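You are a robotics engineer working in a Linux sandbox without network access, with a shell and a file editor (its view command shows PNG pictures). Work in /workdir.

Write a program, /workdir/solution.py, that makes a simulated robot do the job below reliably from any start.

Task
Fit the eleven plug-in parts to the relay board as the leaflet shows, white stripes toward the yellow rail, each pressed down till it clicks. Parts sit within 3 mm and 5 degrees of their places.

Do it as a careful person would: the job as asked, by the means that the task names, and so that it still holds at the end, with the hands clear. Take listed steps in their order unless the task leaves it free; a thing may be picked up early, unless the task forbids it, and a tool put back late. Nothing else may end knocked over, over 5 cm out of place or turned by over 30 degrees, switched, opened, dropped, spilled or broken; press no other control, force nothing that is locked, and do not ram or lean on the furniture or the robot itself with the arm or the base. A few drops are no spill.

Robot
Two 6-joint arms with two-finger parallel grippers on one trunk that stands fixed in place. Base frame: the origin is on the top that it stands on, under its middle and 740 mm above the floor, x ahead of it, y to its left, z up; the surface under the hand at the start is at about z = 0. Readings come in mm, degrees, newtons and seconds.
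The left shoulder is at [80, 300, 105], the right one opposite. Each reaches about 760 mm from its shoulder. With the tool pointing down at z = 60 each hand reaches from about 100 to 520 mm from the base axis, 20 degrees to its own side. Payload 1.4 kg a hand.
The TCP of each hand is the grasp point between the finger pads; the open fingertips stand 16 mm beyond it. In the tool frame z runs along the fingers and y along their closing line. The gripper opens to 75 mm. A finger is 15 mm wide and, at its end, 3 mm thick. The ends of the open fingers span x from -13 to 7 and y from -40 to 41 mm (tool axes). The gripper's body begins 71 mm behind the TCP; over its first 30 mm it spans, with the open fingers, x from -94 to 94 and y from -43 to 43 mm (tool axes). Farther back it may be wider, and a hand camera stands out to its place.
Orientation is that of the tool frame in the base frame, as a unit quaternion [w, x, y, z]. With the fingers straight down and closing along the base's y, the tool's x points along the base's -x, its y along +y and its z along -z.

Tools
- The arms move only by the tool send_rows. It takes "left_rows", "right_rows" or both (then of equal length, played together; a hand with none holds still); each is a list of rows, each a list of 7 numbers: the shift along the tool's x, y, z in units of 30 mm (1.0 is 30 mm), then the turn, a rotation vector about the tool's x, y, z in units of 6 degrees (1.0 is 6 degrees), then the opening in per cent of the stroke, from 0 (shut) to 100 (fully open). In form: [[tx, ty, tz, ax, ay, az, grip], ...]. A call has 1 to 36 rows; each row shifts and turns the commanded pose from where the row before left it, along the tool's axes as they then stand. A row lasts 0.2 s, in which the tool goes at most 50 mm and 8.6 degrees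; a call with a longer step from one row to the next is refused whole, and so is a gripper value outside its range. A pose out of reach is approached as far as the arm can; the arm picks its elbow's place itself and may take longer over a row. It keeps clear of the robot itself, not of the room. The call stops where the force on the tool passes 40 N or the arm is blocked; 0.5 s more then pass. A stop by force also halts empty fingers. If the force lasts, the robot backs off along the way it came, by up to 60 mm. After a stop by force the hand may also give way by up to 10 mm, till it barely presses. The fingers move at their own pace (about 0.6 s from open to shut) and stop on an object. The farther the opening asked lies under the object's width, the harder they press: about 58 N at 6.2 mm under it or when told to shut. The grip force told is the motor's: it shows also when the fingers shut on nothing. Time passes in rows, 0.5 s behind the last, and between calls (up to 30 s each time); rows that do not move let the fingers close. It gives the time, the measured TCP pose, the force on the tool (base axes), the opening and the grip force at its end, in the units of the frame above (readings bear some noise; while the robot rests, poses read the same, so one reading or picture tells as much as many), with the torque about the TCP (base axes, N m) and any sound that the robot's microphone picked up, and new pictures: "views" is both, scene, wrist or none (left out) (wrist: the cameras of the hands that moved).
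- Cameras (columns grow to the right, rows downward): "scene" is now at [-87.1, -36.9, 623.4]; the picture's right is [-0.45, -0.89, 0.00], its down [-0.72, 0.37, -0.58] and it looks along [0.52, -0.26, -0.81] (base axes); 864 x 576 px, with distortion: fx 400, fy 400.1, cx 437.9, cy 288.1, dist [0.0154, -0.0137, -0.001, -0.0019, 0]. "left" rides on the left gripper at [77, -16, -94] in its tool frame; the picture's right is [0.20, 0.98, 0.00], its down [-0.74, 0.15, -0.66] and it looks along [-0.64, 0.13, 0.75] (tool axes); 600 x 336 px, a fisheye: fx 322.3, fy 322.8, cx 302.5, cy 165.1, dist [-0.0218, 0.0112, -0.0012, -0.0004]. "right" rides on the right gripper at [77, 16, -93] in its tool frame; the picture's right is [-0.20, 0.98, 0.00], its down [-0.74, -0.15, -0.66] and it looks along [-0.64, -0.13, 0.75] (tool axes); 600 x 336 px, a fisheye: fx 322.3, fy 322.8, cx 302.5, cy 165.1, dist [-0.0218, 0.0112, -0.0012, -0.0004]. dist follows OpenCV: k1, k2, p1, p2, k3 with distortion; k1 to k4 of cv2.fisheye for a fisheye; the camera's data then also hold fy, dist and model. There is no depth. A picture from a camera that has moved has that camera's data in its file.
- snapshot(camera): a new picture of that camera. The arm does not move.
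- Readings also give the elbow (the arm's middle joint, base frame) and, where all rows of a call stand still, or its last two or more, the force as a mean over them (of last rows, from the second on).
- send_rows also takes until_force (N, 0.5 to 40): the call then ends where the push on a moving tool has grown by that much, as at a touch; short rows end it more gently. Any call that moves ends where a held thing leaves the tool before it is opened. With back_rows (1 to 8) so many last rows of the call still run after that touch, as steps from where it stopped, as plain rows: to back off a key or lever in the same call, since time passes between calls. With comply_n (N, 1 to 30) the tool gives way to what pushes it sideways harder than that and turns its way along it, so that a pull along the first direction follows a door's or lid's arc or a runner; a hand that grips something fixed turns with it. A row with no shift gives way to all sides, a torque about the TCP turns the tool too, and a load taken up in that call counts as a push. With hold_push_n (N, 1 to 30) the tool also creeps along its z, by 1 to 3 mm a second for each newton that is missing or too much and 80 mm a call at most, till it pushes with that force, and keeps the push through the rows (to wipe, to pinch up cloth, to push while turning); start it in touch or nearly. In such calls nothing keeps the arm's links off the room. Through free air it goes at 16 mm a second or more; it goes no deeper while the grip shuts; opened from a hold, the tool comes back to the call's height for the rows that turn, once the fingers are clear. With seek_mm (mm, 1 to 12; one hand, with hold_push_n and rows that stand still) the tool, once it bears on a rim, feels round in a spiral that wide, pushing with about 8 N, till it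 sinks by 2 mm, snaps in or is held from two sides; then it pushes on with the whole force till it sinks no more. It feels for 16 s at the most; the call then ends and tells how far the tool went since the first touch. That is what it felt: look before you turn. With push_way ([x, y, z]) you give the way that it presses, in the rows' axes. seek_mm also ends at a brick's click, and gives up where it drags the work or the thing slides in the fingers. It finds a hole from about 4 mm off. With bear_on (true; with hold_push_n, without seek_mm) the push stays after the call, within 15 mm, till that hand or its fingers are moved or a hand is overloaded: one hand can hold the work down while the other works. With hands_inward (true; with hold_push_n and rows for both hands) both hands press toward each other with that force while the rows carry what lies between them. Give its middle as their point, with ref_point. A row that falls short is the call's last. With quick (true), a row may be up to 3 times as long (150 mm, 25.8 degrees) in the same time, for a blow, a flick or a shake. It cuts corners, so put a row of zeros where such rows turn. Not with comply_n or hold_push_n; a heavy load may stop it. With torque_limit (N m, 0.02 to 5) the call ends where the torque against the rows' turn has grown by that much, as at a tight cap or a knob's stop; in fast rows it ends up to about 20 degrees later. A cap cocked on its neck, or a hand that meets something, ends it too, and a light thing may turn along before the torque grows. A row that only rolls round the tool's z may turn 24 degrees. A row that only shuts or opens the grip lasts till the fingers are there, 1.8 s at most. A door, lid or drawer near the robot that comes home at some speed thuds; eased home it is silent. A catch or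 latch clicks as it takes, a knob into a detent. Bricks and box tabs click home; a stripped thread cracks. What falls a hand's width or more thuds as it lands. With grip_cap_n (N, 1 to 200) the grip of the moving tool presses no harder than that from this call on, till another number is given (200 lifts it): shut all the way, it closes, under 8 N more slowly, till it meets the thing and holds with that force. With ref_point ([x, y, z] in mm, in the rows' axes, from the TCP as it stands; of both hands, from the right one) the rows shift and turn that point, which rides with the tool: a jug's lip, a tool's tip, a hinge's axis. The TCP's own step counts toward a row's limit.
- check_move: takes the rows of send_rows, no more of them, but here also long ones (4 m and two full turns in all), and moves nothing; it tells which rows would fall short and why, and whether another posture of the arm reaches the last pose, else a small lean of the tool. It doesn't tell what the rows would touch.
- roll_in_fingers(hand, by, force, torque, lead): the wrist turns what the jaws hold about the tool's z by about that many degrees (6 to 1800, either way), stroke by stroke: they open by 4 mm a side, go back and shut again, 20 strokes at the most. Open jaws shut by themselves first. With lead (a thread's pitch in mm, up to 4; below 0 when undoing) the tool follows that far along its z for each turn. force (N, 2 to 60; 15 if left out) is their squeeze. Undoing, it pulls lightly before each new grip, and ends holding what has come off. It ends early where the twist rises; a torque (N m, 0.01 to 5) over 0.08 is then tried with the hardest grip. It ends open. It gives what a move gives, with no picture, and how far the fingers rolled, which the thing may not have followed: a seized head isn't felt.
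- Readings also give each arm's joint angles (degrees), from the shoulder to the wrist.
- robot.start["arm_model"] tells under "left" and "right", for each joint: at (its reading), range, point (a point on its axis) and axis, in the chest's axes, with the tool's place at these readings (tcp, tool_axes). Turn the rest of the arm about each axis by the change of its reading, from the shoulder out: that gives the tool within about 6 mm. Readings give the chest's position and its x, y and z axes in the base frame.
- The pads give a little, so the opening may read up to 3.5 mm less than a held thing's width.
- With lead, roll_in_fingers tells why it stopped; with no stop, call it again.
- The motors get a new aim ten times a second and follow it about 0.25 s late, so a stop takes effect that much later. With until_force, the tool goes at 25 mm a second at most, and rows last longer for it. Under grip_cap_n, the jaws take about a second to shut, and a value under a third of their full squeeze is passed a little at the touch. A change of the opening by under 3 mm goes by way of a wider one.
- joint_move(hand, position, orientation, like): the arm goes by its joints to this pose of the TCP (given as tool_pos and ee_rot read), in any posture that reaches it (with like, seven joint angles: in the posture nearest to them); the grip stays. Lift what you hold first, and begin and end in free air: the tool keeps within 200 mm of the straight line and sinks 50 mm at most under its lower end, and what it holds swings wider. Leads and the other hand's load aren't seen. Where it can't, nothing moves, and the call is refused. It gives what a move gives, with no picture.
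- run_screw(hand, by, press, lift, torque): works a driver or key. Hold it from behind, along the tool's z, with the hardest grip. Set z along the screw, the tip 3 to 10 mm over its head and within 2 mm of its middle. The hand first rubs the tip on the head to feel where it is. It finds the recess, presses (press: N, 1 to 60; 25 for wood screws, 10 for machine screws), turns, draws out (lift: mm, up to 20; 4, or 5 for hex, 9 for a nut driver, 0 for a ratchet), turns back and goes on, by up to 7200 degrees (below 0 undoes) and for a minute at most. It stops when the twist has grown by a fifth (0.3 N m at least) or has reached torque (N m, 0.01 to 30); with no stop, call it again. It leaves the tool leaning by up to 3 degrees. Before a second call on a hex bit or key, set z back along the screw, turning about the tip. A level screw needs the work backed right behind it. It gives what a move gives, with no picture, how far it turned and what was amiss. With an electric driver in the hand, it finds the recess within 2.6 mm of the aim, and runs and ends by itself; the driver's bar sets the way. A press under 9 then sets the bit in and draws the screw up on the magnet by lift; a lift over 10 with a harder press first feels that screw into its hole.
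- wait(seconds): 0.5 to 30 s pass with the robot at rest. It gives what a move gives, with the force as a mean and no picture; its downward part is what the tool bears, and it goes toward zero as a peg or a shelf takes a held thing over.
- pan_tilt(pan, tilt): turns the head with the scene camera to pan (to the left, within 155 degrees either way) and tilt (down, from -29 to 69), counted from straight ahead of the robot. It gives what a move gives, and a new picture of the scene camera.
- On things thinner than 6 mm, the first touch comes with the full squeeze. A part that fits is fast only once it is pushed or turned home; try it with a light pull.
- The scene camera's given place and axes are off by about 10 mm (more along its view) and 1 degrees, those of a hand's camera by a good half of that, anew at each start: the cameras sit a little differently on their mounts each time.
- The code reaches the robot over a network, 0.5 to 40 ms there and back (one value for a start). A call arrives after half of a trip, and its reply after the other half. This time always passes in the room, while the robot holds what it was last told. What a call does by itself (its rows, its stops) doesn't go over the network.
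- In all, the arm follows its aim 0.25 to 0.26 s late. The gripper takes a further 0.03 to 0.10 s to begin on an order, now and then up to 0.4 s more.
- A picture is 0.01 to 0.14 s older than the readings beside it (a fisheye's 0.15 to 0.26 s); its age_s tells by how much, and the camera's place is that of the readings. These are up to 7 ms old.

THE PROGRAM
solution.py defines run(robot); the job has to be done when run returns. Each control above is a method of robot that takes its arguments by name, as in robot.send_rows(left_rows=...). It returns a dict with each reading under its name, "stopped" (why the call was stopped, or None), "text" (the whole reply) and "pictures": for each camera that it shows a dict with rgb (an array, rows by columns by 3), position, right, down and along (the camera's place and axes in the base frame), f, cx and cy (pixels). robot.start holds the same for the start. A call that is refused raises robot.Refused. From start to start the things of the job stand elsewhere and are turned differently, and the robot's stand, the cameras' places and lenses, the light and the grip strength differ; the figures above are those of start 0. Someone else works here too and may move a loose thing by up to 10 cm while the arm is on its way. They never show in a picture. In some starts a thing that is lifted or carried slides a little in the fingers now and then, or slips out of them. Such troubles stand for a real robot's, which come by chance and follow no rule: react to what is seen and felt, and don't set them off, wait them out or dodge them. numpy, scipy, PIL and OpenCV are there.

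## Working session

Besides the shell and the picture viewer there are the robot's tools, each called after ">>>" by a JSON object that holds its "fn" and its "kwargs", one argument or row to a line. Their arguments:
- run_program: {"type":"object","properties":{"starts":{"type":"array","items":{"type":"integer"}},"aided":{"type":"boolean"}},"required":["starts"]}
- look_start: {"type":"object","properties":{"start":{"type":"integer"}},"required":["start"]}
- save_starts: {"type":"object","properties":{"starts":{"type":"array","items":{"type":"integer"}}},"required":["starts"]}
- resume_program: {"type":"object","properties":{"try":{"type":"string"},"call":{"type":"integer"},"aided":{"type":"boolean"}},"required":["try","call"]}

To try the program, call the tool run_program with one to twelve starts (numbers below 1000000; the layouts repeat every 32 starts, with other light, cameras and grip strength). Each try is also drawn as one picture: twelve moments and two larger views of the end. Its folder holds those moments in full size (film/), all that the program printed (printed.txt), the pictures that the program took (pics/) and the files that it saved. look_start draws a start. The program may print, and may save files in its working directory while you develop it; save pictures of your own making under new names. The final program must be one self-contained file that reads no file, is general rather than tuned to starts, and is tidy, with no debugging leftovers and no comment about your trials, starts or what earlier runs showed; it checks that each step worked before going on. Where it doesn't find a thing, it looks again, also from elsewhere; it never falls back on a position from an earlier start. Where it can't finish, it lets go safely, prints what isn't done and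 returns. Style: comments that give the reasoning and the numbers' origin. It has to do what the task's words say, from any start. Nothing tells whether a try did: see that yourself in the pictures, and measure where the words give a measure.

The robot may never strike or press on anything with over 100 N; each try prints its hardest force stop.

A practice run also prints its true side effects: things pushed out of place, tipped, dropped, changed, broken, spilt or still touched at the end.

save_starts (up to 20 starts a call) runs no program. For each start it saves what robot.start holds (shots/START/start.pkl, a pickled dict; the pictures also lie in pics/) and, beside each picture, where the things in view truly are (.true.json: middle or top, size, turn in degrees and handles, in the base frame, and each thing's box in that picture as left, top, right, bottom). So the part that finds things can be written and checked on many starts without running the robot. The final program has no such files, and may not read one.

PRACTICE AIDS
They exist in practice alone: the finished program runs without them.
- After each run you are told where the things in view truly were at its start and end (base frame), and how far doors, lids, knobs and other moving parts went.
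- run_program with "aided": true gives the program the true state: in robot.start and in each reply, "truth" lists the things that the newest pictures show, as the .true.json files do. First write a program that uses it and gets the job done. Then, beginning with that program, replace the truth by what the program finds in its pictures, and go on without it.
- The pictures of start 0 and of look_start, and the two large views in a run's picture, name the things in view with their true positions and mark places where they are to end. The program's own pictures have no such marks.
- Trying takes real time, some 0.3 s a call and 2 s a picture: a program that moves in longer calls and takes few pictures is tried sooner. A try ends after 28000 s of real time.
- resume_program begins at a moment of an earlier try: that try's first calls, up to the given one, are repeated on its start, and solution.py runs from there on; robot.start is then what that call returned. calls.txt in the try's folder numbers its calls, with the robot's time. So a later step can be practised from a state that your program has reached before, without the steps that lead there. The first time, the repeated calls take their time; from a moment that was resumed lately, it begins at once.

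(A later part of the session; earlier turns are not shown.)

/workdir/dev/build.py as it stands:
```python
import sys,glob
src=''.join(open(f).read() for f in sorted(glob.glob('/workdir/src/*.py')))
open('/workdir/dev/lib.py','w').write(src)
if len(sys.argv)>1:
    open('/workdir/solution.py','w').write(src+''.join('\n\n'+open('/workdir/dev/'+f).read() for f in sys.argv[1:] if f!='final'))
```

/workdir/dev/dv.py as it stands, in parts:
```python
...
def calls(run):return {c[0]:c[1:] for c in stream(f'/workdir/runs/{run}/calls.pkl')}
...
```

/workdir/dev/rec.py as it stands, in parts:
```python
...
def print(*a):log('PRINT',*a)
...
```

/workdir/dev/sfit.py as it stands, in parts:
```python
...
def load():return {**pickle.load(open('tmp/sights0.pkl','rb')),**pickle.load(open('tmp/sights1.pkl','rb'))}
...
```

```bash
cd /workdir; export OMP_NUM_THREADS=1 OPENBLAS_NUM_THREADS=1; cat dev/rec.py | head -120; python3 dev/build.py rec.py; cat src/40_arm.py
```

```text
# ---- dev harness
import pickle, time, traceback, builtins, os, io
np.set_printoptions(precision=1,suppress=True,linewidth=200)
def log(*a):
    with open('log.txt','a') as f: builtins.print(*a,file=f)
K57=np.array([1,1,1,57.3,57.3,57.3])
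class Rec:
    def __init__(s,robot): s.r=robot;s.start=robot.start;s.Refused=robot.Refused;s.n=0;s.truth=robot.start.get('truth');s.clock=0;s.npic=0;s.verbose=False
    def __getattr__(s,n):
        f=getattr(s.r,n)
        def g(**k):
            r=f(**k);s.n+=1;s.clock=r.get('clock',s.clock)
            with open('calls.pkl','ab') as fh:pickle.dump((s.n,n,k,{q:v for q,v in r.items() if q not in('pictures','truth')}),fh)
            if r.get('truth'):s.truth=r['truth']
            odd={q:v for q,v in r.items() if not q.startswith(('left','right','taken','stopped in','the right tool','the left tool','stops so','chest','head','clock','text','pictures','truth')) and v is not None}
            if odd and odd!={'heard':'snap'} and 'as much as was asked' not in str(odd):log('   !',s.n,{q:str(v)[15:95] if q=='stopped' else v for q,v in odd.items()})
            return r
        return g
_develop=Cell.develop
def develop(self,data,arm=None):
    p=_develop(self,data,arm);R=self.robot;R.npic+=1;p.no=R.npic;os.makedirs('p',exist_ok=True)
    d=dict(raw=p.raw,camera=p.camera,told=p.told,pose=p.pose,size=p.size,fisheye=p.fisheye,focal=p.focal,centre=p.centre,distortion=p.distortion,width=arm.width if arm else 0,
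        tint=self.tints.get(p.camera),truth=R.truth,call=R.n,board=self.board and self.board.pose,by=[f.name for f in traceback.extract_stack()[-5:-1]],
        things=[(t.kind if isinstance(t.kind,str) else t.kind.name,t.pose) for t in (*self.kitting,*self.parts,*self.fitted.values(),*[self.leaflet]*bool(self.leaflet))],**{k:getattr(p,k) for k in('read','causes','tool') if hasattr(p,k)})
    pickle.dump(d,open(f'p/{p.no}.pkl','wb'));return p
Cell.develop=develop
def note(p,*a):
    with open('notes.pkl','ab') as f:pickle.dump((p.no,p.pose,getattr(p,'tool',None),*a),f)
class Pk(pickle.Pickler):
    def persistent_id(s,o):
        if isinstance(o,Rec):return ('robot',)
        if isinstance(o,type) and globals().get(o.__name__) is o:return('g',o.__name__)
        if isinstance(o,Kind):return('kind',o.name)
        if isinstance(o,Shape):
            for n in('BOARD','LEAFLET','KITTING_BLOCK'):
                if globals()[n] is o:return('g',n)
            for k in KINDS.values():
                if k.shape is o:return('shape',k.name)
def checkpoint(cell,**extra):
    R=cell.robot;Pk(open(f'state{R.n}.pkl','wb')).dump((cell,extra))
def restore(robot,path):
    class U(pickle.Unpickler):
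        def persistent_load(s,i):return robot if i[0]=='robot' else globals()[i[1]] if i[0]=='g' else KINDS[i[1]] if i[0]=='kind' else KINDS[i[1]].shape
        def find_class(s,m,n):return ValueError if n=='Refused' else globals()[n] if n in globals() and not m.startswith(('numpy','collections','builtins')) else super().find_class(m,n)
    return U(open('/workdir/runs/'+path,'rb')).load()
def wrap(cls,name,after):
    old=getattr(cls,name)
    def new(self,*a,**k):
        try:r=old(self,*a,**k)
        except Setback as e:log(' X',self.robot.n,self.robot.npic,name,e,*GS[-1:]);raise
        after(self,r,*a,**k);return r
    setattr(cls,name,new)
def near_truth(self,kind,p):
    ts=[t for t in self.robot.truth or [] if kind.name.split()[-1] in t['name'] and np.linalg.norm(p-t['centre'])<30]
    return min(ts,key=lambda t:np.linalg.norm(p-t['centre'])) if ts else None
FAM=[(335,-300,-90),(335,-200,-90),(449.1,-187.4,-45),(378.3,-187.4,-45),(378.3,-116.7,-45),(378.3,-258.1,-45)]
def gauge(self):
    f=min(FAM,key=lambda f:np.linalg.norm(self.board.pose[:2,3]-f[:2]));return self.board.pose@inverse(pose(about_z(f[2]),(*f[:2],0)))
def told(self,kind,T):
    T=inverse(gauge(self))@T;m=apply(T,kind.shape.middle);t=near_truth(self,kind,m)
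    return f"{kind.name} {m} yaw {heading_of(T[:,0]):.0f} tilt {np.degrees(np.arccos(np.clip(T[2,2],-1,1))):.0f}"+(f" | true {t['name'][:9]} {t['centre']} {t['yaw']} {t['tilt']}" if t else '')
wrap(Cell,'calibrate',lambda s,r,a,n:log('calibrated',a.hand,r,'pic',s.robot.npic,s.survey.stands[a.hand]*K57,a.errors[0]))
wrap(Inventory,'inspect',lambda s,r,sp,*a:log('inspect',s.robot.npic,sp.colour,sp.middle,'->',r and told(s,r.kind,r.pose)))
wrap(Hands,'recheck',lambda s,r,p,part:(log('  recheck',p.no,twist_between(part.pose,r,part.middle)*K57,GS[-1],told(s,part.kind,r)),note(p,'part',part.kind.name,r)))
wrap(Hands,'approach',lambda s,r,a,t:r>0 and log('  approach',s.robot.n,'short %.1f'%r,(a.tool-t)[:3,3]))
wrap(Hands,'pick',lambda s,r,a,part,g,w,rough=False,stuck=False:log('  picked',s.robot.n,a.hand,'rough'*rough,'width %.1f of %.1f'%(a.width,w),apply(g,(0,0,16)),g[:3,2]))
wrap(Hands,'drag',lambda s,r,a,part,t,sh:log('  dragged',s.robot.n,a.hand,sh,t[:3,2],t[:3,0],a.read))
wrap(Hands,'put_aside',lambda s,r,a,**k:log('  aside',s.robot.n,k,s.spots[-1].middle))
wrap(Hands,'set_down',lambda s,r,a,f:log('  set down',s.robot.n))
wrap(Inventory,'look_round',lambda s,r:log('look round',s.robot.npic,*['%s(%d,%d)'%(q.colour[:3],*q.middle[:2]) for q in s.spots],len(s.kitting),len(r)))
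_ph=Job.push_home
def push_home(self,arm,target):
    tr=[];ob=Arm.bear
    def bear(a,T,F,*x,**k):
        r=ob(a,T,F,*x,**k);tr.append('%s%.0f:%.1f'%('o'*(len(F)>1),-F[-1][2],a.tool[2,3]-target[2,3])+('!' if 'snap' in a.reply.get('heard','') else ''));return r
    Arm.bear=bear
    try:r=_ph(self,arm,target)
    finally:Arm.bear=ob
    log('  push',self.robot.n,arm.load.kind.name,r,*tr,'end',twist_between(target,arm.tool,(target@arm.load.in_tool)[:3,3])*K57,'F',arm.force,'z',target[:3,2]);return r
Job.push_home=push_home
_fit=Job.fit
def fit(self,name,kind):
    log('==',name,'call',self.robot.n,'pic',self.robot.npic,'t %.0f cpu %.0f'%(self.robot.clock,time.process_time()));checkpoint(self);_fit(self,name,kind)
Job.fit=fit
def print(*a):log('PRINT',*a)
_run=run
def run(robot):
    try:_run(Rec(robot))
    except Exception:log(traceback.format_exc());builtins.print('CRASH')
    log('== end cpu %.0f'%time.process_time())
_sl=Hands.sight_load
def sight_load(self,p,load):
    b=load.in_tool;r=_sl(self,p,load);log('  load',p.no,r,twist_between(b,load.in_tool,np.array([0,0,8.]))*K57,*GS[-2:]);note(p,'load',load.kind.name,p.tool@load.in_tool);return r
Hands.sight_load=sight_load
GS=[]
_Gi=Guess.__init__
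def Gi(s,*a,**k):
    _Gi(s,*a,**k)
    if len(a)>5:GS.append('%.2f/%.2f/%.0f'%(s.filled,s.fit.share,s.merit))
Guess.__init__=Gi

_ss=Job.shows_seated
def shows_seated(self,part,ps):
    r=_ss(self,part,ps);log('  seated',ps and ps[-1].no,part.kind.name,r,*GS[-2:]);return r
Job.shows_seated=shows_seated
_fh=Job.free_hands
def free_hands(self):
    import sys
    if sys.exc_info()[0] not in(None,Setback):log(traceback.format_exc())
    checkpoint(self);_fh(self)
Job.free_hands=free_hands
wrap(Hands,'show_load',lambda s,r,a:log('  shown',s.robot.n))
wrap(Job,'press_on',lambda s,r,a,part:log('  pressed on',s.robot.n,part.kind.name,a.has_clicked,a.sounds))
wrap(Job,'in_the_way',lambda s,r,*a:r and log('  in the way',s.robot.n,r.middle))
wrap(Hands,'work_loose',lambda s,r,a,f:log('  loose',s.robot.n,r,a.width,[(q['name'][:4],q['centre'],q['yaw'],q['tilt']) for q in s.robot.truth or [] if q['name'][:3] in('red','kit')]))


# ----------------------------------------------------------------------------------------- the arms
# A posture is six angles: heading, shoulder, elbow, wrist pitch, wrist yaw (0 is straight)
# and roll. The lengths are those of robot.start["arm_model"], the same for both arms.

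BASES = {"left": np.array([60.0, 300.0, 0.0]), "right": np.array([60.0, -300.0, 0.0])}
SHOULDER_OUT, SHOULDER_UP = 20.4, 104.7
UPPER_ARM, FOREARM, CROOK, WRIST_LINK = 264.0, 251.9, 13.77, 73.65
WRIST_TO_TCP = np.array([44.0, 0.0, 166.4])
# The joints' ranges. The elbow keeps 15 degrees (4.5 mm of reach) from straight, where the
# force reckoned from the motors runs wild and would stop the arm.
JOINT_LOW = np.array([-148.0, -88.0, CROOK + 15, -88.0, -88.0, -118.0])
JOINT_HIGH = np.array([148.0, 118.0, 175.0, 88.0, 88.0, 118.0])
STROKE = 75.0
# The motors act as springs of this many N m per radian (measured against a seated part).
JOINT_SPRINGS = np.array([80, 80, 80, 10, 10, 10])
# How far a joint truly stands from its reading: an offset (degrees), a give under gravity
# (degrees per N m) and a play (degrees). These are measured values for this type of arm, and
# their spreads; the offsets have to be found anew each time.
USUAL_ERRORS = np.array([[0] * 6, [0, 0.02, 0, 0.35, 0, 0], [-0.11, 0, 0, -0.04, -0.06, -0.08]])
ERROR_SPREADS = np.array([[2.5] * 6, [1e-3, 0.05, 0.1, 0.2, 0.25, 1e-3], [0.05] * 6])
# The hand cameras as drawn: place, and the picture's right and line of sight, in tool axes.
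MOUNTS = {"left": ((77.45, -16.2, -93.8), (0.2026, 0.9793, -0.0004), (-0.6432, 0.1334, 0.754)),
          "right": ((77.42, 16.09, -93.74), (-0.2029, 0.9792, 0.0), (-0.643, -0.1332, 0.7542))}
# Raised (the left) and turned aside (the right), an arm leaves the bench free for the other
# and for the head to see.
PARKED = {"left": np.array([-10, -20, 65, 15, 0, 0.0]), "right": np.array([-105, -5, 95, 60, 0, 0.0])}


def drawn_mount(hand):
    place, right, along = MOUNTS[hand]
    axes = np.array([right, np.cross(along, right), along]).T
    return pose(Rotation.from_matrix(axes).as_matrix(), place)


def arm_plane(heading):
    """Outward and leftward unit vectors for headings in radians, given as a column."""
    zero = np.zeros_like(heading)
    return (np.concatenate([np.cos(heading), np.sin(heading), zero], -1),
            np.concatenate([-np.sin(heading), np.cos(heading), zero], -1))


def chain(hand, postures):
    """Tool poses, a point on each joint's axis, and these axes, for any array of postures."""
    heading, shoulder, elbow, pitch, yaw, roll = np.moveaxis(np.radians(postures)[..., None], -2, 0)
    out, left = arm_plane(heading)

    def way(lean):
        return out * np.sin(lean) + UP * np.cos(lean)

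    lean = shoulder + elbow + pitch
    links = [BASES[hand] + 0 * out, SHOULDER_OUT * out + SHOULDER_UP * UP, UPPER_ARM * way(shoulder),
             FOREARM * way(shoulder + elbow - np.radians(CROOK)), WRIST_LINK * way(lean), 0 * out]
    joints = np.cumsum(np.stack(links, -2), -2)
    across, z = way(lean + np.pi / 2), way(lean) * np.cos(yaw) - left * np.sin(yaw)
    x = across * np.cos(roll) + np.cross(z, across) * np.sin(roll)
    tools = np.tile(np.eye(4), (*x.shape[:-1], 1, 1))
    tools[..., :3, :3] = np.stack([x, np.cross(z, x), z], -1)
    tools[..., :3, 3] = joints[..., 5, :] + tools[..., :3, :3] @ WRIST_TO_TCP
    return tools, joints, np.stack([UP + 0 * out, left, left, left, across, z], -2)


def solve_chain(hand, tools):
    """The postures that give these tool poses; out of reach the elbow comes out below its range."""
    x, z = tools[..., :3, 0], tools[..., :3, 2]
    wrist = tools[..., :3, 3] - tools[..., :3, :3] @ WRIST_TO_TCP - BASES[hand]
    heading = np.arctan2(wrist[..., 1], wrist[..., 0])
    out, left = arm_plane(heading[..., None])
    yaw = np.arcsin(np.clip(-(z * left).sum(-1), -1, 1))
    lean = np.arctan2((z * out).sum(-1), z[..., 2]) % (2 * np.pi)
    across = out * np.cos(lean)[..., None] - UP * np.sin(lean)[..., None]
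    roll = np.arctan2((x * np.cross(z, across)).sum(-1), (x * across).sum(-1))
    far = (wrist * out).sum(-1) - SHOULDER_OUT - WRIST_LINK * np.sin(lean)
    high = wrist[..., 2] - SHOULDER_UP - WRIST_LINK * np.cos(lean)
    cosine = (far ** 2 + high ** 2 - UPPER_ARM ** 2 - FOREARM ** 2) / (2 * UPPER_ARM * FOREARM)
    bend = np.arccos(np.clip(cosine, -1, 1))
    shoulder = np.arctan2(far, high) - np.arctan2(FOREARM * np.sin(bend),
                                                  UPPER_ARM + FOREARM * np.cos(bend))
    elbow = bend + np.radians(CROOK) - np.maximum(cosine - 1, 0)
    return np.degrees(np.stack([heading, shoulder, elbow, lean - shoulder - elbow, yaw, roll], -1))


def gravity_torques(hand, postures):
    """Rough joint torques in N m, from masses of 1.3, 1, 0.5 and 0.9 kg along the arm."""
    tools, joints, axes = chain(hand, postures)
    gripper = joints[..., 5, :] + 56 * tools[..., :3, 2]
    torques = np.zeros(np.shape(postures))
    for place, mass, carried_by in ((joints[..., 2, :], 1.3, 2), (joints[..., 3, :], 1.0, 3),
                                    (joints[..., 4, :], 0.5, 4), (gripper, 0.9, 6)):
        moments = np.cross(place[..., None, :] - joints, -0.00981 * mass * UP)
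        torques[..., :carried_by] += (moments * axes).sum(-1)[..., :carried_by]
    return torques


class Arm:
    """One arm. Its methods take and give true poses over a level bench: the readings corrected
    by `errors`, and by `stand`, which is how the robot stands against the bench."""

    ROW_SHIFT, ROW_TURN = 40.0, 7.5     # under the 50 mm and 8.6 degrees that a row may have

    def __init__(self, robot, hand):
        self.robot, self.hand = robot, hand
        self.errors, self.stand = USUAL_ERRORS, np.eye(4)
        self.play, self.read, self.strained, self.refusals, self.sounds = np.zeros(6), None, None, [], ""
        self.take(robot.start)
        # The rows move the commanded pose, which the soft arm only follows.
        self.aim = self.reading
        self.opening, self.parked, self.load, self.halts = STROKE, False, None, 0

    def take(self, reply):
        """Note a reply's readings. The TCP is told more finely than the angles, so it trims them."""
        mirror = -1 if self.hand == "left" else 1
        read = np.delete(reply[self.hand + "_joint angles"], 2) - [0, 0, 0, 0, 90, 0]
        read *= [mirror, 1, 1, 1, mirror, mirror]
        tool, joints, axes = chain(self.hand, read)
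        levers = np.radians(np.cross(axes, tool[:3, 3] - joints)).T
        miss = reply[self.hand + "_tool_pos"] - tool[:3, 3]
        read += levers.T @ np.linalg.solve(levers @ levers.T + 4 * np.eye(3), miss)
        if self.read is not None:
            self.play = np.clip(self.play + (read - self.read) / 0.15, -1, 1)
        self.read, self.reading, self.reply = read, chain(self.hand, read)[0], reply
        self.width = reply[self.hand + "_width"]
        self.force = np.array(reply[self.hand + "_ft_force"])
        self.sounds += reply.get("heard") or ""

    def causes(self, read):
        """What each row of `errors` is multiplied by at these readings."""
        ones = np.ones(np.shape(read))
        return np.stack([ones, gravity_torques(self.hand, read), ones * self.play], -2)

    def chain(self, postures):
        tools, joints, axes = chain(self.hand, postures)
        return self.stand @ tools, apply(self.stand, joints), axes @ self.stand[:3, :3].T

    def postures_for(self, tools):
        return solve_chain(self.hand, inverse(self.stand) @ tools)

    def readings_for(self, postures):
        rough = postures - self.errors[0]
        return postures - (self.errors * self.causes(rough)).sum(-2)

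    @property
    def base(self):
        return apply(self.stand, BASES[self.hand])

    @property
    def posture(self):
        return self.read + (self.errors * self.causes(self.read)).sum(0)

    @property
    def tool(self):
        return self.chain(self.posture)[0]

    @property
    def has_clicked(self):
        """A catch was heard to take, and not to let go since."""
        return self.sounds.rfind("snap") > self.sounds.rfind("pop")

    def spare(self, postures):
        """Degrees that are left to the nearest end of a joint's range."""
        read = postures - self.errors[0]
        return np.minimum(read - JOINT_LOW, JOINT_HIGH - read).min(-1)

    def send(self, postures, opening=None, rest=0, anew=False, **options):
        """One row to each posture, then `rest` still rows. True if all of them were played. The
        command keeps its lead over the arm, unless it starts `anew` from where the arm is."""
        if self.strained is not None:
            self.relax()
        self.opening = self.opening if opening is None else float(np.clip(opening, 0, STROKE))
        return self.play_rows([self.posture, *postures], rest, anew, **options)

    def play_rows(self, postures, rest, anew=False, **options):
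        tools = list(chain(self.hand, self.readings_for(np.array(postures)))[0])
        if anew:
            lead = twist_between(tools[0], self.aim, tools[0][:3, 3])
            count = int(max(np.linalg.norm(lead[:3]) / self.ROW_SHIFT,
                            np.degrees(np.linalg.norm(lead[3:])) / self.ROW_TURN)) + 1
            tools[:0] = [twisted(tools[0], share * lead, tools[0][:3, 3])
                         for share in np.arange(count, 0, -1) / count]
        steps = [inverse(before) @ after for before, after in zip(tools, tools[1:])] + [np.eye(4)] * rest
        for first in range(0, len(steps), 36):
            rows = [[*step[:3, 3] / 30, *np.degrees(rotvec_of(step[:3, :3])) / 6, 100 * self.opening / STROKE]
                    for step in steps[first:first + 36]]
            before = self.read
            self.take(self.robot.send_rows(**{self.hand + "_rows": np.array(rows).tolist()}, **options))
            self.aim = functools.reduce(np.matmul, steps[first:first + 36], self.aim)
            shortfall = [text for key, text in self.reply.items() if "out of reach" in key]
            if "would meet" in str(shortfall):
                self.note_refusal(np.array(postures))
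            hard = any(words in (self.reply["stopped"] or "") for words in ("passed its limit", "blocked"))
            self.halts = self.halts + 1 if hard or shortfall and np.abs(self.read - before).max() < 0.5 else 0
            if self.halts > 6:
                raise Stuck(f"the {self.hand} arm cannot move")
            if self.reply["stopped"] or shortfall:
                self.aim = self.reading
                return False
        return True

    def note_refusal(self, postures):
        """The robot would not go on through these postures, as it came too near to itself."""
        ahead = postures[min(np.linalg.norm(postures - self.posture, axis=1).argmin() + 1, len(postures) - 1)]
        self.refusals.append((ahead, max(own_gaps(self, ahead[None], self.width)[0], 0) + 4))

    def bear(self, tools, forces, point=(0, 0, 0), rest=1):
        """Press with these forces, a row or more each, at a point of the tool held in these poses:
        each joint is sent past its place by as much as makes its spring give the torque."""
        tools = np.array(tools)
        postures = self.postures_for(tools)
        aims = postures + self.strain(postures, np.array(forces), (tools @ [*point, 1])[:, :3])
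        aims = np.clip(aims, JOINT_LOW + self.errors[0], JOINT_HIGH + self.errors[0])
        stations = [self.posture if self.strained is None else self.strained, *aims]
        done = self.play_rows(stations[:1] + self.through(stations), rest)
        self.strained = aims[-1] if done else None
        if not done:
            self.reset_aim()
        return done

    def strain(self, postures, forces, points):
        """The degrees by which the joints' springs are wound up to give forces at these points."""
        _, joints, axes = self.chain(postures)
        levers = np.cross(axes, points[..., None, :] - joints) / 1000
        return np.degrees((levers * forces[..., None, :]).sum(-1) / JOINT_SPRINGS)

    def reset_aim(self):
        """A press that was cut short leaves the command far from the arm, and not known exactly.
        A move by the joints sets it outright."""
        with contextlib.suppress(self.robot.Refused):
            place, turned, angles = (self.reply[self.hand + key] for key in ("_tool_pos", "_ee_rot", "_joint angles"))
            self.take(self.robot.joint_move(hand=self.hand, position=place, orientation=turned, like=angles))

    def relax(self):
        """Take the command back to where the arm is, so that it presses no more."""
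        self.strained = None
        self.play_rows([self.posture], 0, anew=True)

    def through(self, stations):
        return [posture for a, b in zip(stations, stations[1:])
                for posture in self.paced(lambda s, a=a, b=b: a + s * (b - a))]

    def paced(self, path, longest=ROW_SHIFT):
        """The fewest postures along path(0..1) whose steps each fit into a row."""
        for count in itertools.count(1):
            postures = path(np.linspace(0, 1, count + 1)[:, None])
            tools = chain(self.hand, postures)[0]
            shifts = np.linalg.norm(np.diff(tools[:, :3, 3], axis=0), axis=1)
            cosines = ((tools[1:, :3, :3] * tools[:-1, :3, :3]).sum((1, 2)) - 1) / 2
            if shifts.max() <= longest and cosines.min() >= np.cos(np.radians(self.ROW_TURN)):
                return list(postures[1:])

    def swing(self, stations, **options):
        """Go by the joints through these postures."""
        arrived = self.send(self.through([self.posture, *stations]), anew=True, **options)
        # On average the arm ends at its command, which shows where that truly is.
        pivot = self.aim[:3, 3]
        self.aim = twisted(self.aim, 0.25 * twist_between(self.aim, self.reading, pivot), pivot)
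        return arrived

    def come_to_rest(self):
        """A hand's picture is up to 0.26 s older than the readings, and a long swing sways on."""
        for _ in range(4):
            before = self.reading
            self.take(self.robot.wait(seconds=0.5))
            if np.linalg.norm((self.reading - before)[:3, 3]) < 3:
                break

    def slide(self, target, longest=ROW_SHIFT, **options):
        """Go to a tool pose in a straight line."""
        start = self.tool
        twist = twist_between(start, target, start[:3, 3])

        def line(shares):
            tools = np.array([twisted(start, share * twist, start[:3, 3]) for share in shares])
            return self.postures_for(tools)

        return self.send(self.paced(line, longest), **options)

    def settle(self, target, within):
        """The soft joints stop a little short; add what is missing till it is small."""
        for _ in range(4):
            miss = twist_between(self.tool, target, target[:3, 3])
            if np.linalg.norm(miss * [1, 1, 1, 50, 50, 50]) < within:
                break
            self.slide(target, rest=1)
```

>>> {"fn": "run_program", "kwargs": {
  "starts": [140]
}}

```text
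start 140: the program ran to its end; ended at 221 s after 92 calls; force stops 0; side effects: none; picture: runs/050_start140/film.png
truly, at the start (base frame, mm): blue relay middle [447.0, 237.0, 19.0], turned -84.0 degrees; orange relay middle [122.0, -122.0, 19.0], turned 115.0 degrees; orange relay middle [462.0, -56.0, 19.0], turned 47.0 degrees; blue relay middle [195.0, -500.0, 19.0], turned 100.0 degrees; red fuse middle [239.0, 216.0, 5.0], turned -74.0 degrees; yellow fuse middle [406.0, -510.0, 13.0], turned 130.0 degrees; processor module middle [354.0, -361.0, 13.0], turned -19.0 degrees; plug-in buzzer middle [299.0, -36.0, 14.0], turned -138.0 degrees; three-way terminal block middle [525.0, -573.0, 13.0], turned 170.0 degrees; six-way terminal block middle [578.0, -506.0, 13.0], turned 84.0 degrees; four-way terminal block middle [181.0, 111.0, 13.0], turned -39.0 degrees; kitting block middle [325.0, -470.0, 6.0], turned -90.0 degrees; kitting block middle [325.0, 70.0, 6.0], turned -90.0 degrees
truly, at the end (base frame, mm): blue relay middle [447.0, 237.0, 19.0], turned -84.0 degrees; orange relay middle [122.0, -122.0, 19.0], turned 115.0 degrees; orange relay middle [462.0, -56.0, 19.0], turned 47.0 degrees; blue relay middle [195.0, -500.0, 19.0], turned 100.0 degrees; red fuse middle [239.0, 216.0, 5.0], turned -74.0 degrees; processor module middle [354.0, -361.0, 13.0], turned -19.0 degrees; plug-in buzzer middle [-13.0, -590.0, 14.0], turned 88.0 degrees; three-way terminal block middle [525.0, -573.0, 13.0], turned 170.0 degrees; six-way terminal block middle [578.0, -506.0, 13.0], turned 84.0 degrees; four-way terminal block middle [181.0, 111.0, 13.0], turned -39.0 degrees; kitting block middle [325.0, -470.0, 6.0], turned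 -90.0 degrees
```

```bash
cd /workdir; cat runs/050_start140/log.txt | cut -c1-260; export OMP_NUM_THREADS=1 OPENBLAS_NUM_THREADS=1; python3 - <<'E'
import pickle,numpy as np
np.set_printoptions(precision=1,suppress=True,linewidth=200)
f=open('runs/050_start140/calls.pkl','rb')
while True:
    try:n,name,k,r=pickle.load(f)
    except EOFError:break
    if n<4 or n>66:
        if name in('snapshot','wait'):continue
        print(n,name,len(k.get('right_rows',k.get('left_rows',[]))),'L' if 'left_rows' in k else 'R',r.get('right_joint angles'),r.get('right_tool_pos'),r.get('right_ft_force'),r.get('right_elbow'),str(r.get('stopped'))[:60])
E
```

```text
look round 6 blu(193,-520) red(212,187) blu(423,216) gre(163,85) blu(457,225) ora(109,-148) gre(567,-521) pur(330,-374) gre(515,-591) yel(390,-513) 2 1
calibrated right 7 pic 13 [  9.2 -34.6  -8.6  -0.    0.5   4.2] [-3.  -1.7  1.6  9.5 -2.1 -1.3]
look round 16 blu(192,-551) red(212,165) yel(241,-365) blu(423,194) gre(164,62) blu(457,202) ora(467,-60) ora(124,-136) gre(585,-510) pur(343,-361) bla(385,-117) gre(358,-137) yel(415,-511) gre(357,-186) bla(328,-119) gre(533,-579) gre(310,-136) bla(412,-222) 
== BZ1 call 35 pic 17 t 95 cpu 14
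inspect 19 black [ 412.  -222.6   12. ] -> None
inspect 25 black [ 328.6 -119.2   36. ] -> buzzer [299.5 -36.1  14.1] yaw -139 tilt 91
  recheck 26 [-1.  -1.   0.6  0.3 -0.1  0.6] 0.83/0.43/590 buzzer [298.4 -37.1  14.7] yaw -138 tilt 91
  picked 67 right  width 19.9 of 20.6 [ -0.  -10.    9.5] [-0.  -1.  -0.3]
  load 27 True [ 0.   0.3  0.4  0.  -0.6  0.5] 0.85/0.68/557 0.85/0.67/556
  load 28 True [ 0.3 -0.  -0.2  0.1 -0.9 -0.6] 0.92/0.84/644 0.92/0.83/642
  approach 77 short 4.0 [-2.5 -2.3  4.7]
   ! 78 {'stopped': '1 (right hand): the arm was blocked; the commanded pose is now the measured one'}
  recheck 29 [-0.6  0.  -0.5 -0.7 -0.7  0.1] 0.84/0.48/601 buzzer [  -6.2 -596.4   13.5] yaw 89 tilt 89
  set down 81
 X 85 30 recheck the buzzer is not where it was 0.32/0.24/289
 X 85 30 pick the buzzer is not where it was 0.32/0.24/289
PRINT setback at BZ1: the buzzer is not where it was
   ! 86 {'stopped': '17 (right hand): the arm was blocked; the commanded pose is now the measured one'}
 X 86 30 inspect the right arm did not arrive: stopped in row 17 (right hand): the arm was blocked; the commanded pose is now the measured one 0.32/0.24/289
PRINT setback at BZ1: the right arm did not arrive: stopped in row 17 (right hand): the arm was blocked; the commanded pose is now the measured one
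   ! 87 {'stopped': '3 (right hand): the arm was blocked; the commanded pose is now the measured one'}
 X 87 30 inspect the right arm did not arrive: stopped in row 3 (right hand): the arm was blocked; the commanded pose is now the measured one 0.32/0.24/289
PRINT setback at BZ1: the right arm did not arrive: stopped in row 3 (right hand): the arm was blocked; the commanded pose is now the measured one
   ! 88 {'stopped': '3 (right hand): the arm was blocked; the commanded pose is now the measured one'}
 X 88 30 inspect the right arm did not arrive: stopped in row 3 (right hand): the arm was blocked; the commanded pose is now the measured one 0.32/0.24/289
PRINT setback at BZ1: the right arm did not arrive: stopped in row 3 (right hand): the arm was blocked; the commanded pose is now the measured one
   ! 89 {'stopped': '3 (right hand): the arm was blocked; the commanded pose is now the measured one'}
 X 89 30 inspect the right arm did not arrive: stopped in row 3 (right hand): the arm was blocked; the commanded pose is now the measured one 0.32/0.24/289
PRINT setback at BZ1: the right arm did not arrive: stopped in row 3 (right hand): the arm was blocked; the commanded pose is now the measured one
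   ! 90 {'stopped': '3 (right hand): the arm was blocked; the commanded pose is now the measured one'}
 X 90 30 inspect the right arm did not arrive: stopped in row 3 (right hand): the arm was blocked; the commanded pose is now the measured one 0.32/0.24/289
PRINT setback at BZ1: the right arm did not arrive: stopped in row 3 (right hand): the arm was blocked; the commanded pose is now the measured one
   ! 91 {'stopped': '3 (right hand): the arm was blocked; the commanded pose is now the measured one'}
 X 91 30 inspect the right arm did not arrive: stopped in row 3 (right hand): the arm was blocked; the commanded pose is now the measured one 0.32/0.24/289
PRINT setback at BZ1: the right arm did not arrive: stopped in row 3 (right hand): the arm was blocked; the commanded pose is now the measured one
   ! 92 {'stopped': '3 (right hand): the arm was blocked; the commanded pose is now the measured one'}
PRINT the right arm cannot move
Traceback (most recent call last):
  File "solution.py", line 3271, in work
    self.assemble()
    ~~~~~~~~~~~~~^^
  File "solution.py", line 3264, in assemble
    self.fit_all(step)
    ~~~~~~~~~~~~^^^^^^
  File "solution.py", line 3252, in fit_all
    self.fit(name, KINDS[step[name]])
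    ~~~~~~~~^^^^^^^^^^^^^^^^^^^^^^^^^
  File "solution.py", line 3377, in fit
    log('==',name,'call',self.robot.n,'pic',self.robot.npic,'t %.0f cpu %.0f'%(self.robot.clock,time.process_time()));checkpoint(self);_fit(self,name,kind)
                                                                                                                                       ~~~~^^^^^^^^^^^^^^^^
  File "solution.py", line 3239, in fit
    part = self.find(kind)
  File "solution.py", line 2946, in find
    part = self.known(kind)
  File "solution.py", line 2926, in known
    self.examine(min(spots, key=remoteness))
    ~~~~~~~~~~~~^^^^^^^^^^^^^^^^^^^^^^^^^^^^
  File "solution.py", line 2934, in examine
    part = self.inspect(spot, arm)
  File "solution.py", line 3343, in new
    try:r=old(self,*a,**k)
          ~~~^^^^^^^^^^^^^
  File "solution.py", line 2140, in inspect
    self.go(arm, postures[choice], STROKE)
    ~~~~~~~^^^^^^^^^^^^^^^^^^^^^^^^^^^^^^^
  File "solution.py", line 1887, in go
    arrived = arm.swing(way, opening=opening, rest=1)
  File "solution.py", line 918, in swing
    arrived = self.send(self.through([self.posture, *stations]), anew=True, **options)
  File "solution.py", line 836, in send
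    return self.play_rows([self.posture, *postures], rest, anew, **options)
           ~~~~~~~~~~~~~~^^^^^^^^^^^^^^^^^^^^^^^^^^^^^^^^^^^^^^^^^^^^^^^^^^
  File "solution.py", line 859, in play_rows
    raise Stuck(f"the {self.hand} arm cannot move")
<run_path>.Stuck: the right arm cannot move

PRINT not fitted: BZ1 (buzzer), U1 (processor module), F1 (red fuse), F2 (yellow fuse), K1 (blue relay), K2 (orange relay), K3 (orange relay), K4 (blue relay), X1 (3-way terminal block), X2 (6-way terminal block), X3 (4-way terminal block)
== end cpu 47
1 send_rows 21 L [-46.8, 4.5, 0.0, 101.2, 74.7, 90.5, -47.1] [214.2, -513.6, 120.1] [0.5, -1.0, 0.2] [85.9, -330.2, 368.6] None
2 send_rows 16 R [-104.5, -5.1, 0.0, 94.7, 60.2, 89.9, 0.0] [-20.7, -613.9, 200.0] [-0.1, -3.2, 3.5] [60.5, -296.7, 368.3] None
3 pan_tilt 0 R [-104.5, -5.1, 0.0, 94.7, 60.1, 89.9, 0.0] [-20.7, -614.2, 200.3] [0.3, -1.2, 1.4] [60.5, -296.7, 368.3] None
67 send_rows 4 R [67.3, 24.0, 0.0, 93.4, 59.7, 107.1, -62.2] [279.6, 2.0, 64.5] [-0.3, 0.7, -1.1] [109.1, -179.0, 344.9] None
70 send_rows 30 R [-94.0, 5.3, 0.0, 114.6, 48.9, 108.5, -91.9] [-57.2, -623.1, 84.5] [0.8, 0.1, 0.3] [56.6, -344.8, 364.7] None
73 send_rows 4 R [-93.4, 10.6, 0.0, 118.8, 40.3, 108.8, -90.7] [-55.2, -629.7, 42.1] [-0.5, -0.7, 0.3] [57.4, -369.0, 363.1] None
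74 send_rows 3 R [-93.4, 11.0, 0.0, 120.0, 38.3, 109.1, -90.7] [-55.4, -628.8, 35.6] [-0.7, -0.3, 2.0] [58.1, -369.6, 362.4] None
75 send_rows 2 R [-93.1, 11.0, 0.0, 120.7, 37.3, 110.4, -90.5] [-57.4, -628.4, 35.2] [0.4, -0.5, 4.9] [58.1, -369.6, 362.4] None
76 send_rows 2 R [-93.2, 11.1, 0.0, 120.7, 37.4, 110.3, -90.4] [-57.7, -628.0, 34.7] [1.1, 0.0, 8.5] [55.0, -371.8, 365.4] None
77 send_rows 1 R [-93.2, 11.1, 0.0, 120.5, 37.5, 110.4, -90.5] [-58.0, -628.5, 35.6] [-0.2, 0.8, 1.8] [55.0, -371.8, 365.4] None
78 send_rows 1 R [-93.4, 11.0, 0.0, 120.5, 37.5, 110.4, -90.6] [-58.7, -628.4, 35.8] [0.0, 0.8, 0.8] [56.6, -370.8, 368.5] stopped in row 1 (right hand): the arm was blocked; the comm
79 send_rows 4 R [-93.3, 7.8, 0.0, 115.0, 46.6, 110.4, -90.5] [-58.5, -627.7, 73.0] [0.2, -0.1, -0.5] [57.6, -355.8, 368.4] None
82 send_rows 36 R [-86.8, -18.4, 0.0, 140.7, 15.3, 144.6, 97.2] [-32.4, -624.4, 127.2] [-0.9, -0.4, 1.2] [55.9, -237.4, 353.7] None
83 send_rows 2 R [-86.5, -18.4, 0.0, 144.7, 17.9, 144.8, 98.7] [-32.5, -601.1, 95.8] [-0.4, -0.2, 0.0] [55.6, -236.4, 355.9] None
86 send_rows 17 R [-122.8, -9.3, 0.0, 124.2, 40.3, 89.7, 99.8] [-83.0, -603.3, 102.0] [0.4, 0.1, 0.3] [70.0, -280.5, 369.9] stopped in row 17 (right hand): the arm was blocked; the com
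87 send_rows 3 R [-122.7, -8.7, 0.0, 123.7, 40.5, 89.7, 99.9] [-83.1, -604.8, 101.1] [-0.6, 0.0, 0.0] [69.1, -281.8, 366.2] stopped in row 3 (right hand): the arm was blocked; the comm
88 send_rows 3 R [-122.7, -8.7, 0.0, 123.7, 40.6, 89.5, 99.9] [-82.6, -605.0, 101.2] [0.2, 0.9, 0.3] [69.1, -281.8, 366.2] stopped in row 3 (right hand): the arm was blocked; the comm
89 send_rows 3 R [-122.7, -8.6, 0.0, 123.6, 40.6, 89.5, 99.9] [-82.7, -605.1, 101.4] [0.3, 0.0, 0.8] [69.6, -283.5, 366.4] stopped in row 3 (right hand): the arm was blocked; the comm
90 send_rows 3 R [-122.7, -8.6, 0.0, 123.6, 40.6, 89.5, 99.9] [-82.7, -605.1, 101.4] [0.5, 0.0, -0.1] [69.6, -283.5, 366.4] stopped in row 3 (right hand): the arm was blocked; the comm
91 send_rows 3 R [-122.8, -8.6, 0.0, 123.6, 40.7, 89.5, 99.9] [-82.9, -604.9, 101.3] [0.3, -0.8, 0.6] [69.6, -283.5, 366.4] stopped in row 3 (right hand): the arm was blocked; the comm
92 send_rows 3 R [-122.7, -8.6, 0.0, 123.6, 40.7, 89.5, 99.9] [-82.6, -605.0, 101.4] [-0.8, -0.1, 0.6] [69.6, -283.5, 366.4] stopped in row 3 (right hand): the arm was blocked; the comm
```

View /workdir/runs/050_start140/film.png

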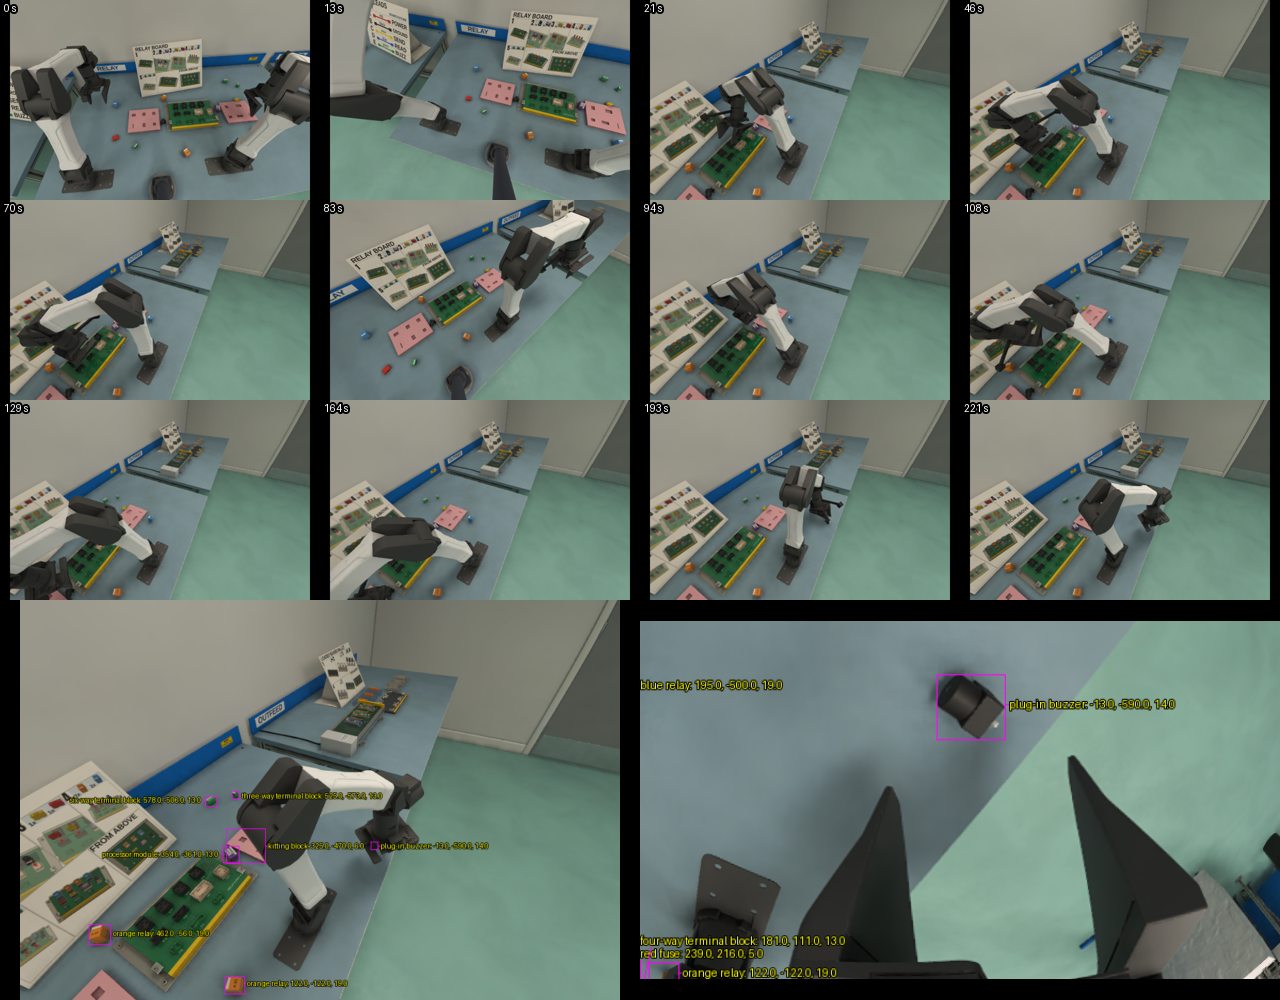

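```bash
cd /workdir; export OMP_NUM_THREADS=1 OPENBLAS_NUM_THREADS=1; ls shots | head -40 | tr '\n' ' '; python3 - <<'E'
import pickle,numpy as np,glob
np.set_printoptions(precision=2,suppress=True,linewidth=200)
s=pickle.load(open('shots/12/start.pkl','rb'))
for h in('left','right'):
    m=s['arm_model'][h]
    print(h,m if not isinstance(m,dict) else {k:v for k,v in m.items()})
f=open('runs/050_start140/calls.pkl','rb')
while True:
    try:n,name,k,r=pickle.load(f)
    except EOFError:break
    if n in(78,86,87):
        print(n,name,{q:v for q,v in k.items() if 'rows' not in q});print(np.array(k['right_rows']));print(r['text'])
E
```

```text
0 1 10 11 12 13 14 15 16 17 18 19 2 20 21 22 23 24 25 26 27 28 29 3 30 31 4 5 6 7 8 9 left {'at': [0.39, 25.04, 0.0, 77.25, 78.48, 89.73, 0.39], 'range': [[-148.0, 173.0], [-88.0, 118.0], [0.0, 0.0], [2.0, 175.0], [-88.0, 88.0], [2.0, 178.0], [-118.0, 118.0]], 'point': [[60.0, 300.0, -40.9], [80.0, 299.8, 0.0], [80.0, 299.8, 0.0], [191.7, 299.1, 239.2], [443.9, 297.4, 245.7], [482.4, 297.1, 171.2], [442.4, 297.2, 136.4]], 'axis': [[0.0, 0.0, -1.0], [0.0068, 1.0, 0.0], [0.0, 0.0, 0.0], [0.0068, 1.0, 0.0], [0.0068, 1.0, 0.0], [0.9999, -0.0068, -0.0134], [0.0135, 0.0046, 0.9999]], 'slides': [False, False, False, False, False, False, False], 'tcp': [396.7, 296.6, 6.0], 'tool_axes': [[-0.9999, 0.0, 0.0135], [0.0, 1.0, -0.0046], [-0.0135, -0.0046, -0.9999]]}
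right {'at': [-46.81, 4.47, 0.0, 101.17, 74.72, 90.43, -47.04], 'range': [[-148.0, 173.0], [-88.0, 118.0], [0.0, 0.0], [2.0, 175.0], [-88.0, 88.0], [2.0, 178.0], [-118.0, 118.0]], 'point': [[60.0, -300.0, -40.9], [73.7, -314.6, 0.0], [73.7, -314.6, 0.0], [87.8, -329.6, 263.2], [260.3, -513.4, 255.0], [287.0, -541.8, 180.7], [259.6, -513.1, 145.7]], 'axis': [[0.0, 0.0, 1.0], [0.7291, 0.6844, 0.0], [0.0, 0.0, 0.0], [0.7291, 0.6844, 0.0], [0.7291, 0.6844, 0.0], [-0.6844, 0.7291, 0.0063], [-0.0099, -0.0005, -1.0]], 'slides': [False, False, False, False, False, False, False], 'tcp': [214.4, -513.3, 15.1], 'tool_axes': [[-0.9999, -0.0041, 0.0099], [-0.0041, 1.0, -0.0005], [-0.0099, -0.0005, -1.0]]}
78 send_rows {}
[[ 0.    0.    0.    0.    0.    0.   43.47]]
clock: 190.2
left_tool_pos: [347.6, 246.6, 646.5]
left_ee_rot: [0.863, 0.043, 0.497, -0.078]
left_ft_force: [0.2, 0.6, -0.5]
left_mean force: [0.18, -0.1, 0.44]
left_moment: [-0.01, -0.02, 0.02]
left_width: 75.2
left_gripper_force: 0.0
left_joint angles: [11.0, -20.9, 0.0, 67.4, 13.3, 90.8, -0.2]
left_elbow: [-15.6, 313.5, 352.0]
right_tool_pos: [-58.7, -628.4, 35.8]
right_ee_rot: [-0.179, 0.041, 0.979, -0.087]
right_ft_force: [0.0, 0.8, 0.8]
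right_mean force: [-0.14, -0.13, -0.09]
right_moment: [-0.01, 0.01, 0.0]
right_width: 33.1
right_gripper_force: 0.0
right_joint angles: [-93.4, 11.0, 0.0, 120.5, 37.5, 110.4, -90.6]
right_elbow: [56.6, -370.8, 368.5]
right joints allow a turn about the tool's z of: [220.0, -20.0]
chest position: [-0.2, -0.0, 105.0]
chest axes: [[1.0, 0.0, 0.0], [0.0, 1.0, 0.0], [0.0, 0.0, 1.0]]
head pan, tilt: [-62.9, 42.7]
stops so far: 1
stopped in row 1 (right hand): the arm was blocked; the commanded pose is now the measured one
86 send_rows {}
[[ -0.05   0.11  -0.03  -0.06  -0.07   0.09 100.  ]
 [ -0.12   1.24  -0.22  -0.6    0.09   0.86 100.  ]
 [ -0.1    1.25  -0.2   -0.6    0.09   0.86 100.  ]
 [ -0.08   1.26  -0.19  -0.6    0.1    0.86 100.  ]
 [ -0.06   1.27  -0.18  -0.6    0.1    0.86 100.  ]
 [  0.03  -0.44   0.27   0.63   0.5   -0.26 100.  ]
 [ -0.    -0.44   0.24   0.68   0.51  -0.18 100.  ]
 [ -0.03  -0.44   0.2    0.72   0.52  -0.1  100.  ]
 [ -0.05  -0.44   0.15   0.74   0.53  -0.01 100.  ]
 [ -0.07  -0.43   0.11   0.76   0.55   0.08 100.  ]
 [ -0.07  -0.41   0.06   0.76   0.57   0.17 100.  ]
 [ -0.07  -0.39   0.01   0.75   0.59   0.26 100.  ]
 [ -0.07  -0.36  -0.05   0.73   0.62   0.34 100.  ]
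 [ -0.05  -0.32  -0.1    0.7    0.65   0.42 100.  ]
 [ -0.9   -0.02   0.52   0.42  -0.44   0.66 100.  ]
 [ -0.9   -0.02   0.52   0.43  -0.41   0.68 100.  ]
 [  0.     0.     0.     0.     0.     0.   100.  ]]
clock: 210.3
left_tool_pos: [347.6, 246.6, 646.5]
left_ee_rot: [0.863, 0.043, 0.497, -0.078]
left_ft_force: [0.8, 0.7, -0.3]
left_moment: [-0.01, 0.0, 0.01]
left_width: 75.2
left_gripper_force: 0.1
left_joint angles: [11.0, -20.9, 0.0, 67.4, 13.3, 90.8, -0.2]
left_elbow: [-15.6, 313.5, 352.0]
right_tool_pos: [-83.0, -603.3, 102.0]
right_ee_rot: [0.211, 0.91, -0.354, -0.04]
right_ft_force: [0.4, 0.1, 0.3]
right_moment: [0.0, 0.0, 0.0]
right_width: 74.9
right_gripper_force: 0.1
right_joint angles: [-122.8, -9.3, 0.0, 124.2, 40.3, 89.7, 99.8]
right_elbow: [70.0, -280.5, 369.9]
right joints allow a turn about the tool's z of: [10.0, -230.0]
chest position: [-0.2, -0.0, 105.0]
chest axes: [[1.0, 0.0, 0.0], [0.0, 1.0, 0.0], [0.0, 0.0, 1.0]]
head pan, tilt: [-62.9, 42.7]
stops so far: 2
stopped in row 17 (right hand): the arm was blocked; the commanded pose is now the measured one
87 send_rows {}
[[ -0.    -0.     0.     0.    -0.     0.   100.  ]
 [  0.05   0.05   0.03   0.06   0.05   0.02 100.  ]
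 [  0.     0.     0.     0.     0.     0.   100.  ]]
clock: 212.2
left_tool_pos: [347.6, 246.6, 646.5]
left_ee_rot: [0.863, 0.043, 0.497, -0.078]
left_ft_force: [0.6, -0.5, -0.6]
left_moment: [-0.02, 0.03, -0.01]
left_width: 75.2
left_gripper_force: 0.1
left_joint angles: [11.0, -20.9, 0.0, 67.4, 13.3, 90.8, -0.2]
left_elbow: [-15.6, 313.5, 352.0]
right_tool_pos: [-83.1, -604.8, 101.1]
right_ee_rot: [0.208, 0.911, -0.354, -0.039]
right_ft_force: [-0.6, 0.0, 0.0]
right_moment: [-0.03, -0.01, -0.01]
right_width: 74.9
right_gripper_force: 0.1
right_joint angles: [-122.7, -8.7, 0.0, 123.7, 40.5, 89.7, 99.9]
right_elbow: [69.1, -281.8, 366.2]
right joints allow a turn about the tool's z of: [10.0, -230.0]
chest position: [-0.2, -0.0, 105.0]
chest axes: [[1.0, 0.0, 0.0], [0.0, 1.0, 0.0], [0.0, 0.0, 1.0]]
head pan, tilt: [-62.9, 42.7]
stops so far: 3
stopped in row 3 (right hand): the arm was blocked; the commanded pose is now the measured one
```

```bash
cd /workdir; export OMP_NUM_THREADS=1 OPENBLAS_NUM_THREADS=1; python3 - <<'E'
import pickle,numpy as np,glob
# most negative / positive base angles reached in all logged runs, and any 'blocked'
for d in sorted(glob.glob('runs/0[3-5]*/calls.pkl')):
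    f=open(d,'rb');lo=[0,0];hi=[0,0];bl=[]
    while True:
        try:n,name,k,r=pickle.load(f)
        except Exception:break
        for i,h in enumerate(('left','right')):
            a=r.get(h+'_joint angles')
            if a is not None:lo[i]=min(lo[i],a[0]);hi[i]=max(hi[i],a[0])
        if 'blocked' in str(r.get('stopped')):
            h='left' if 'left' in r['stopped'] else 'right'
            bl.append((n,h[0],[round(x) for x in r[h+'_joint angles']],round(float(np.linalg.norm(r[h+'_ft_force'])))))
    if bl or lo[1]<-110 or lo[0]<-110 or max(hi)>110:print(d[5:-10],'L',lo[0],hi[0],'R',lo[1],hi[1],bl[:4],len(bl))
E
```

```text
031_start19 L 0 9.8 R -105.1 42.7 [(431, 'r', [-28, 40, 0, 102, -16, 110, 108], 1), (454, 'r', [-29, 42, 0, 96, -12, 110, 93], 1), (478, 'r', [-26, 43, 0, 102, -25, 116, 109], 1)] 3
033_start29 L 0 80.1 R -106.7 71.2 [(401, 'r', [-7, 72, 0, 45, -5, 106, 87], 3), (403, 'r', [-6, 68, 0, 54, -10, 107, 87], 2), (405, 'r', [-4, 64, 0, 62, -14, 108, 88], 2), (407, 'r', [-3, 61, 0, 68, -17, 109, 88], 1)] 4
036_start74 L 0 66.7 R -105.6 105.0 [(110, 'r', [3, 72, 0, 48, -8, 64, -98], 2), (240, 'r', [19, -8, 0, 144, -10, 69, -18], 3)] 2
036_start80 L 0 69.6 R -106.1 120.8 [] 0
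037_start47 L 0 114.3 R -105.8 95.3 [] 0
037_start54 L -6.1 62.6 R -106.2 86.7 [(580, 'r', [52, 27, 0, 105, 58, 140, -83], 1), (1219, 'r', [50, 25, 0, 104, 57, 135, -85], 2), (1284, 'r', [18, -7, 0, 141, -10, 66, -15], 3), (1290, 'r', [18, -6, 0, 144, -17, 64, -15], 6)] 8
037_start59 L 0 94.1 R -105.2 109.3 [(381, 'l', [52, 55, 0, 48, 31, 95, 4], 3), (395, 'l', [52, 56, 0, 46, 33, 94, 5], 4), (410, 'l', [52, 56, 0, 44, 34, 93, 5], 3), (757, 'r', [-13, 74, 0, 38, -4, 88, 50], 3)] 4
038_start54 L 0 97.7 R -106.3 89.4 [(208, 'l', [53, 46, 0, 52, 54, 92, 8], 2), (224, 'l', [53, 39, 0, 66, 42, 93, 7], 5), (239, 'l', [53, 36, 0, 71, 37, 92, 8], 5)] 3
041_start54 L 0 99.2 R -106.3 94.2 [(197, 'l', [99, -9, 0, 136, 61, 121, -59], 2)] 1
043_start100 L 0 117.2 R -104.8 131.4 [] 0
043_start96 L 0 138.6 R -111.6 92.9 [] 0
045_start101 L -5.8 101.2 R -121.6 82.7 [] 0
045_start120 L 0 75.2 R -104.9 131.6 [] 0
045_start124 L -23.1 82.2 R -105.4 126.9 [] 0
046_start97 L -63.8 66.1 R -126.4 105.9 [] 0
050_start140 L 0 11.0 R -122.8 73.3 [(78, 'r', [-93, 11, 0, 120, 38, 110, -91], 1), (86, 'r', [-123, -9, 0, 124, 40, 90, 100], 1), (87, 'r', [-123, -9, 0, 124, 40, 90, 100], 1), (88, 'r', [-123, -9, 0, 124, 41, 90, 100], 1)] 8
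```

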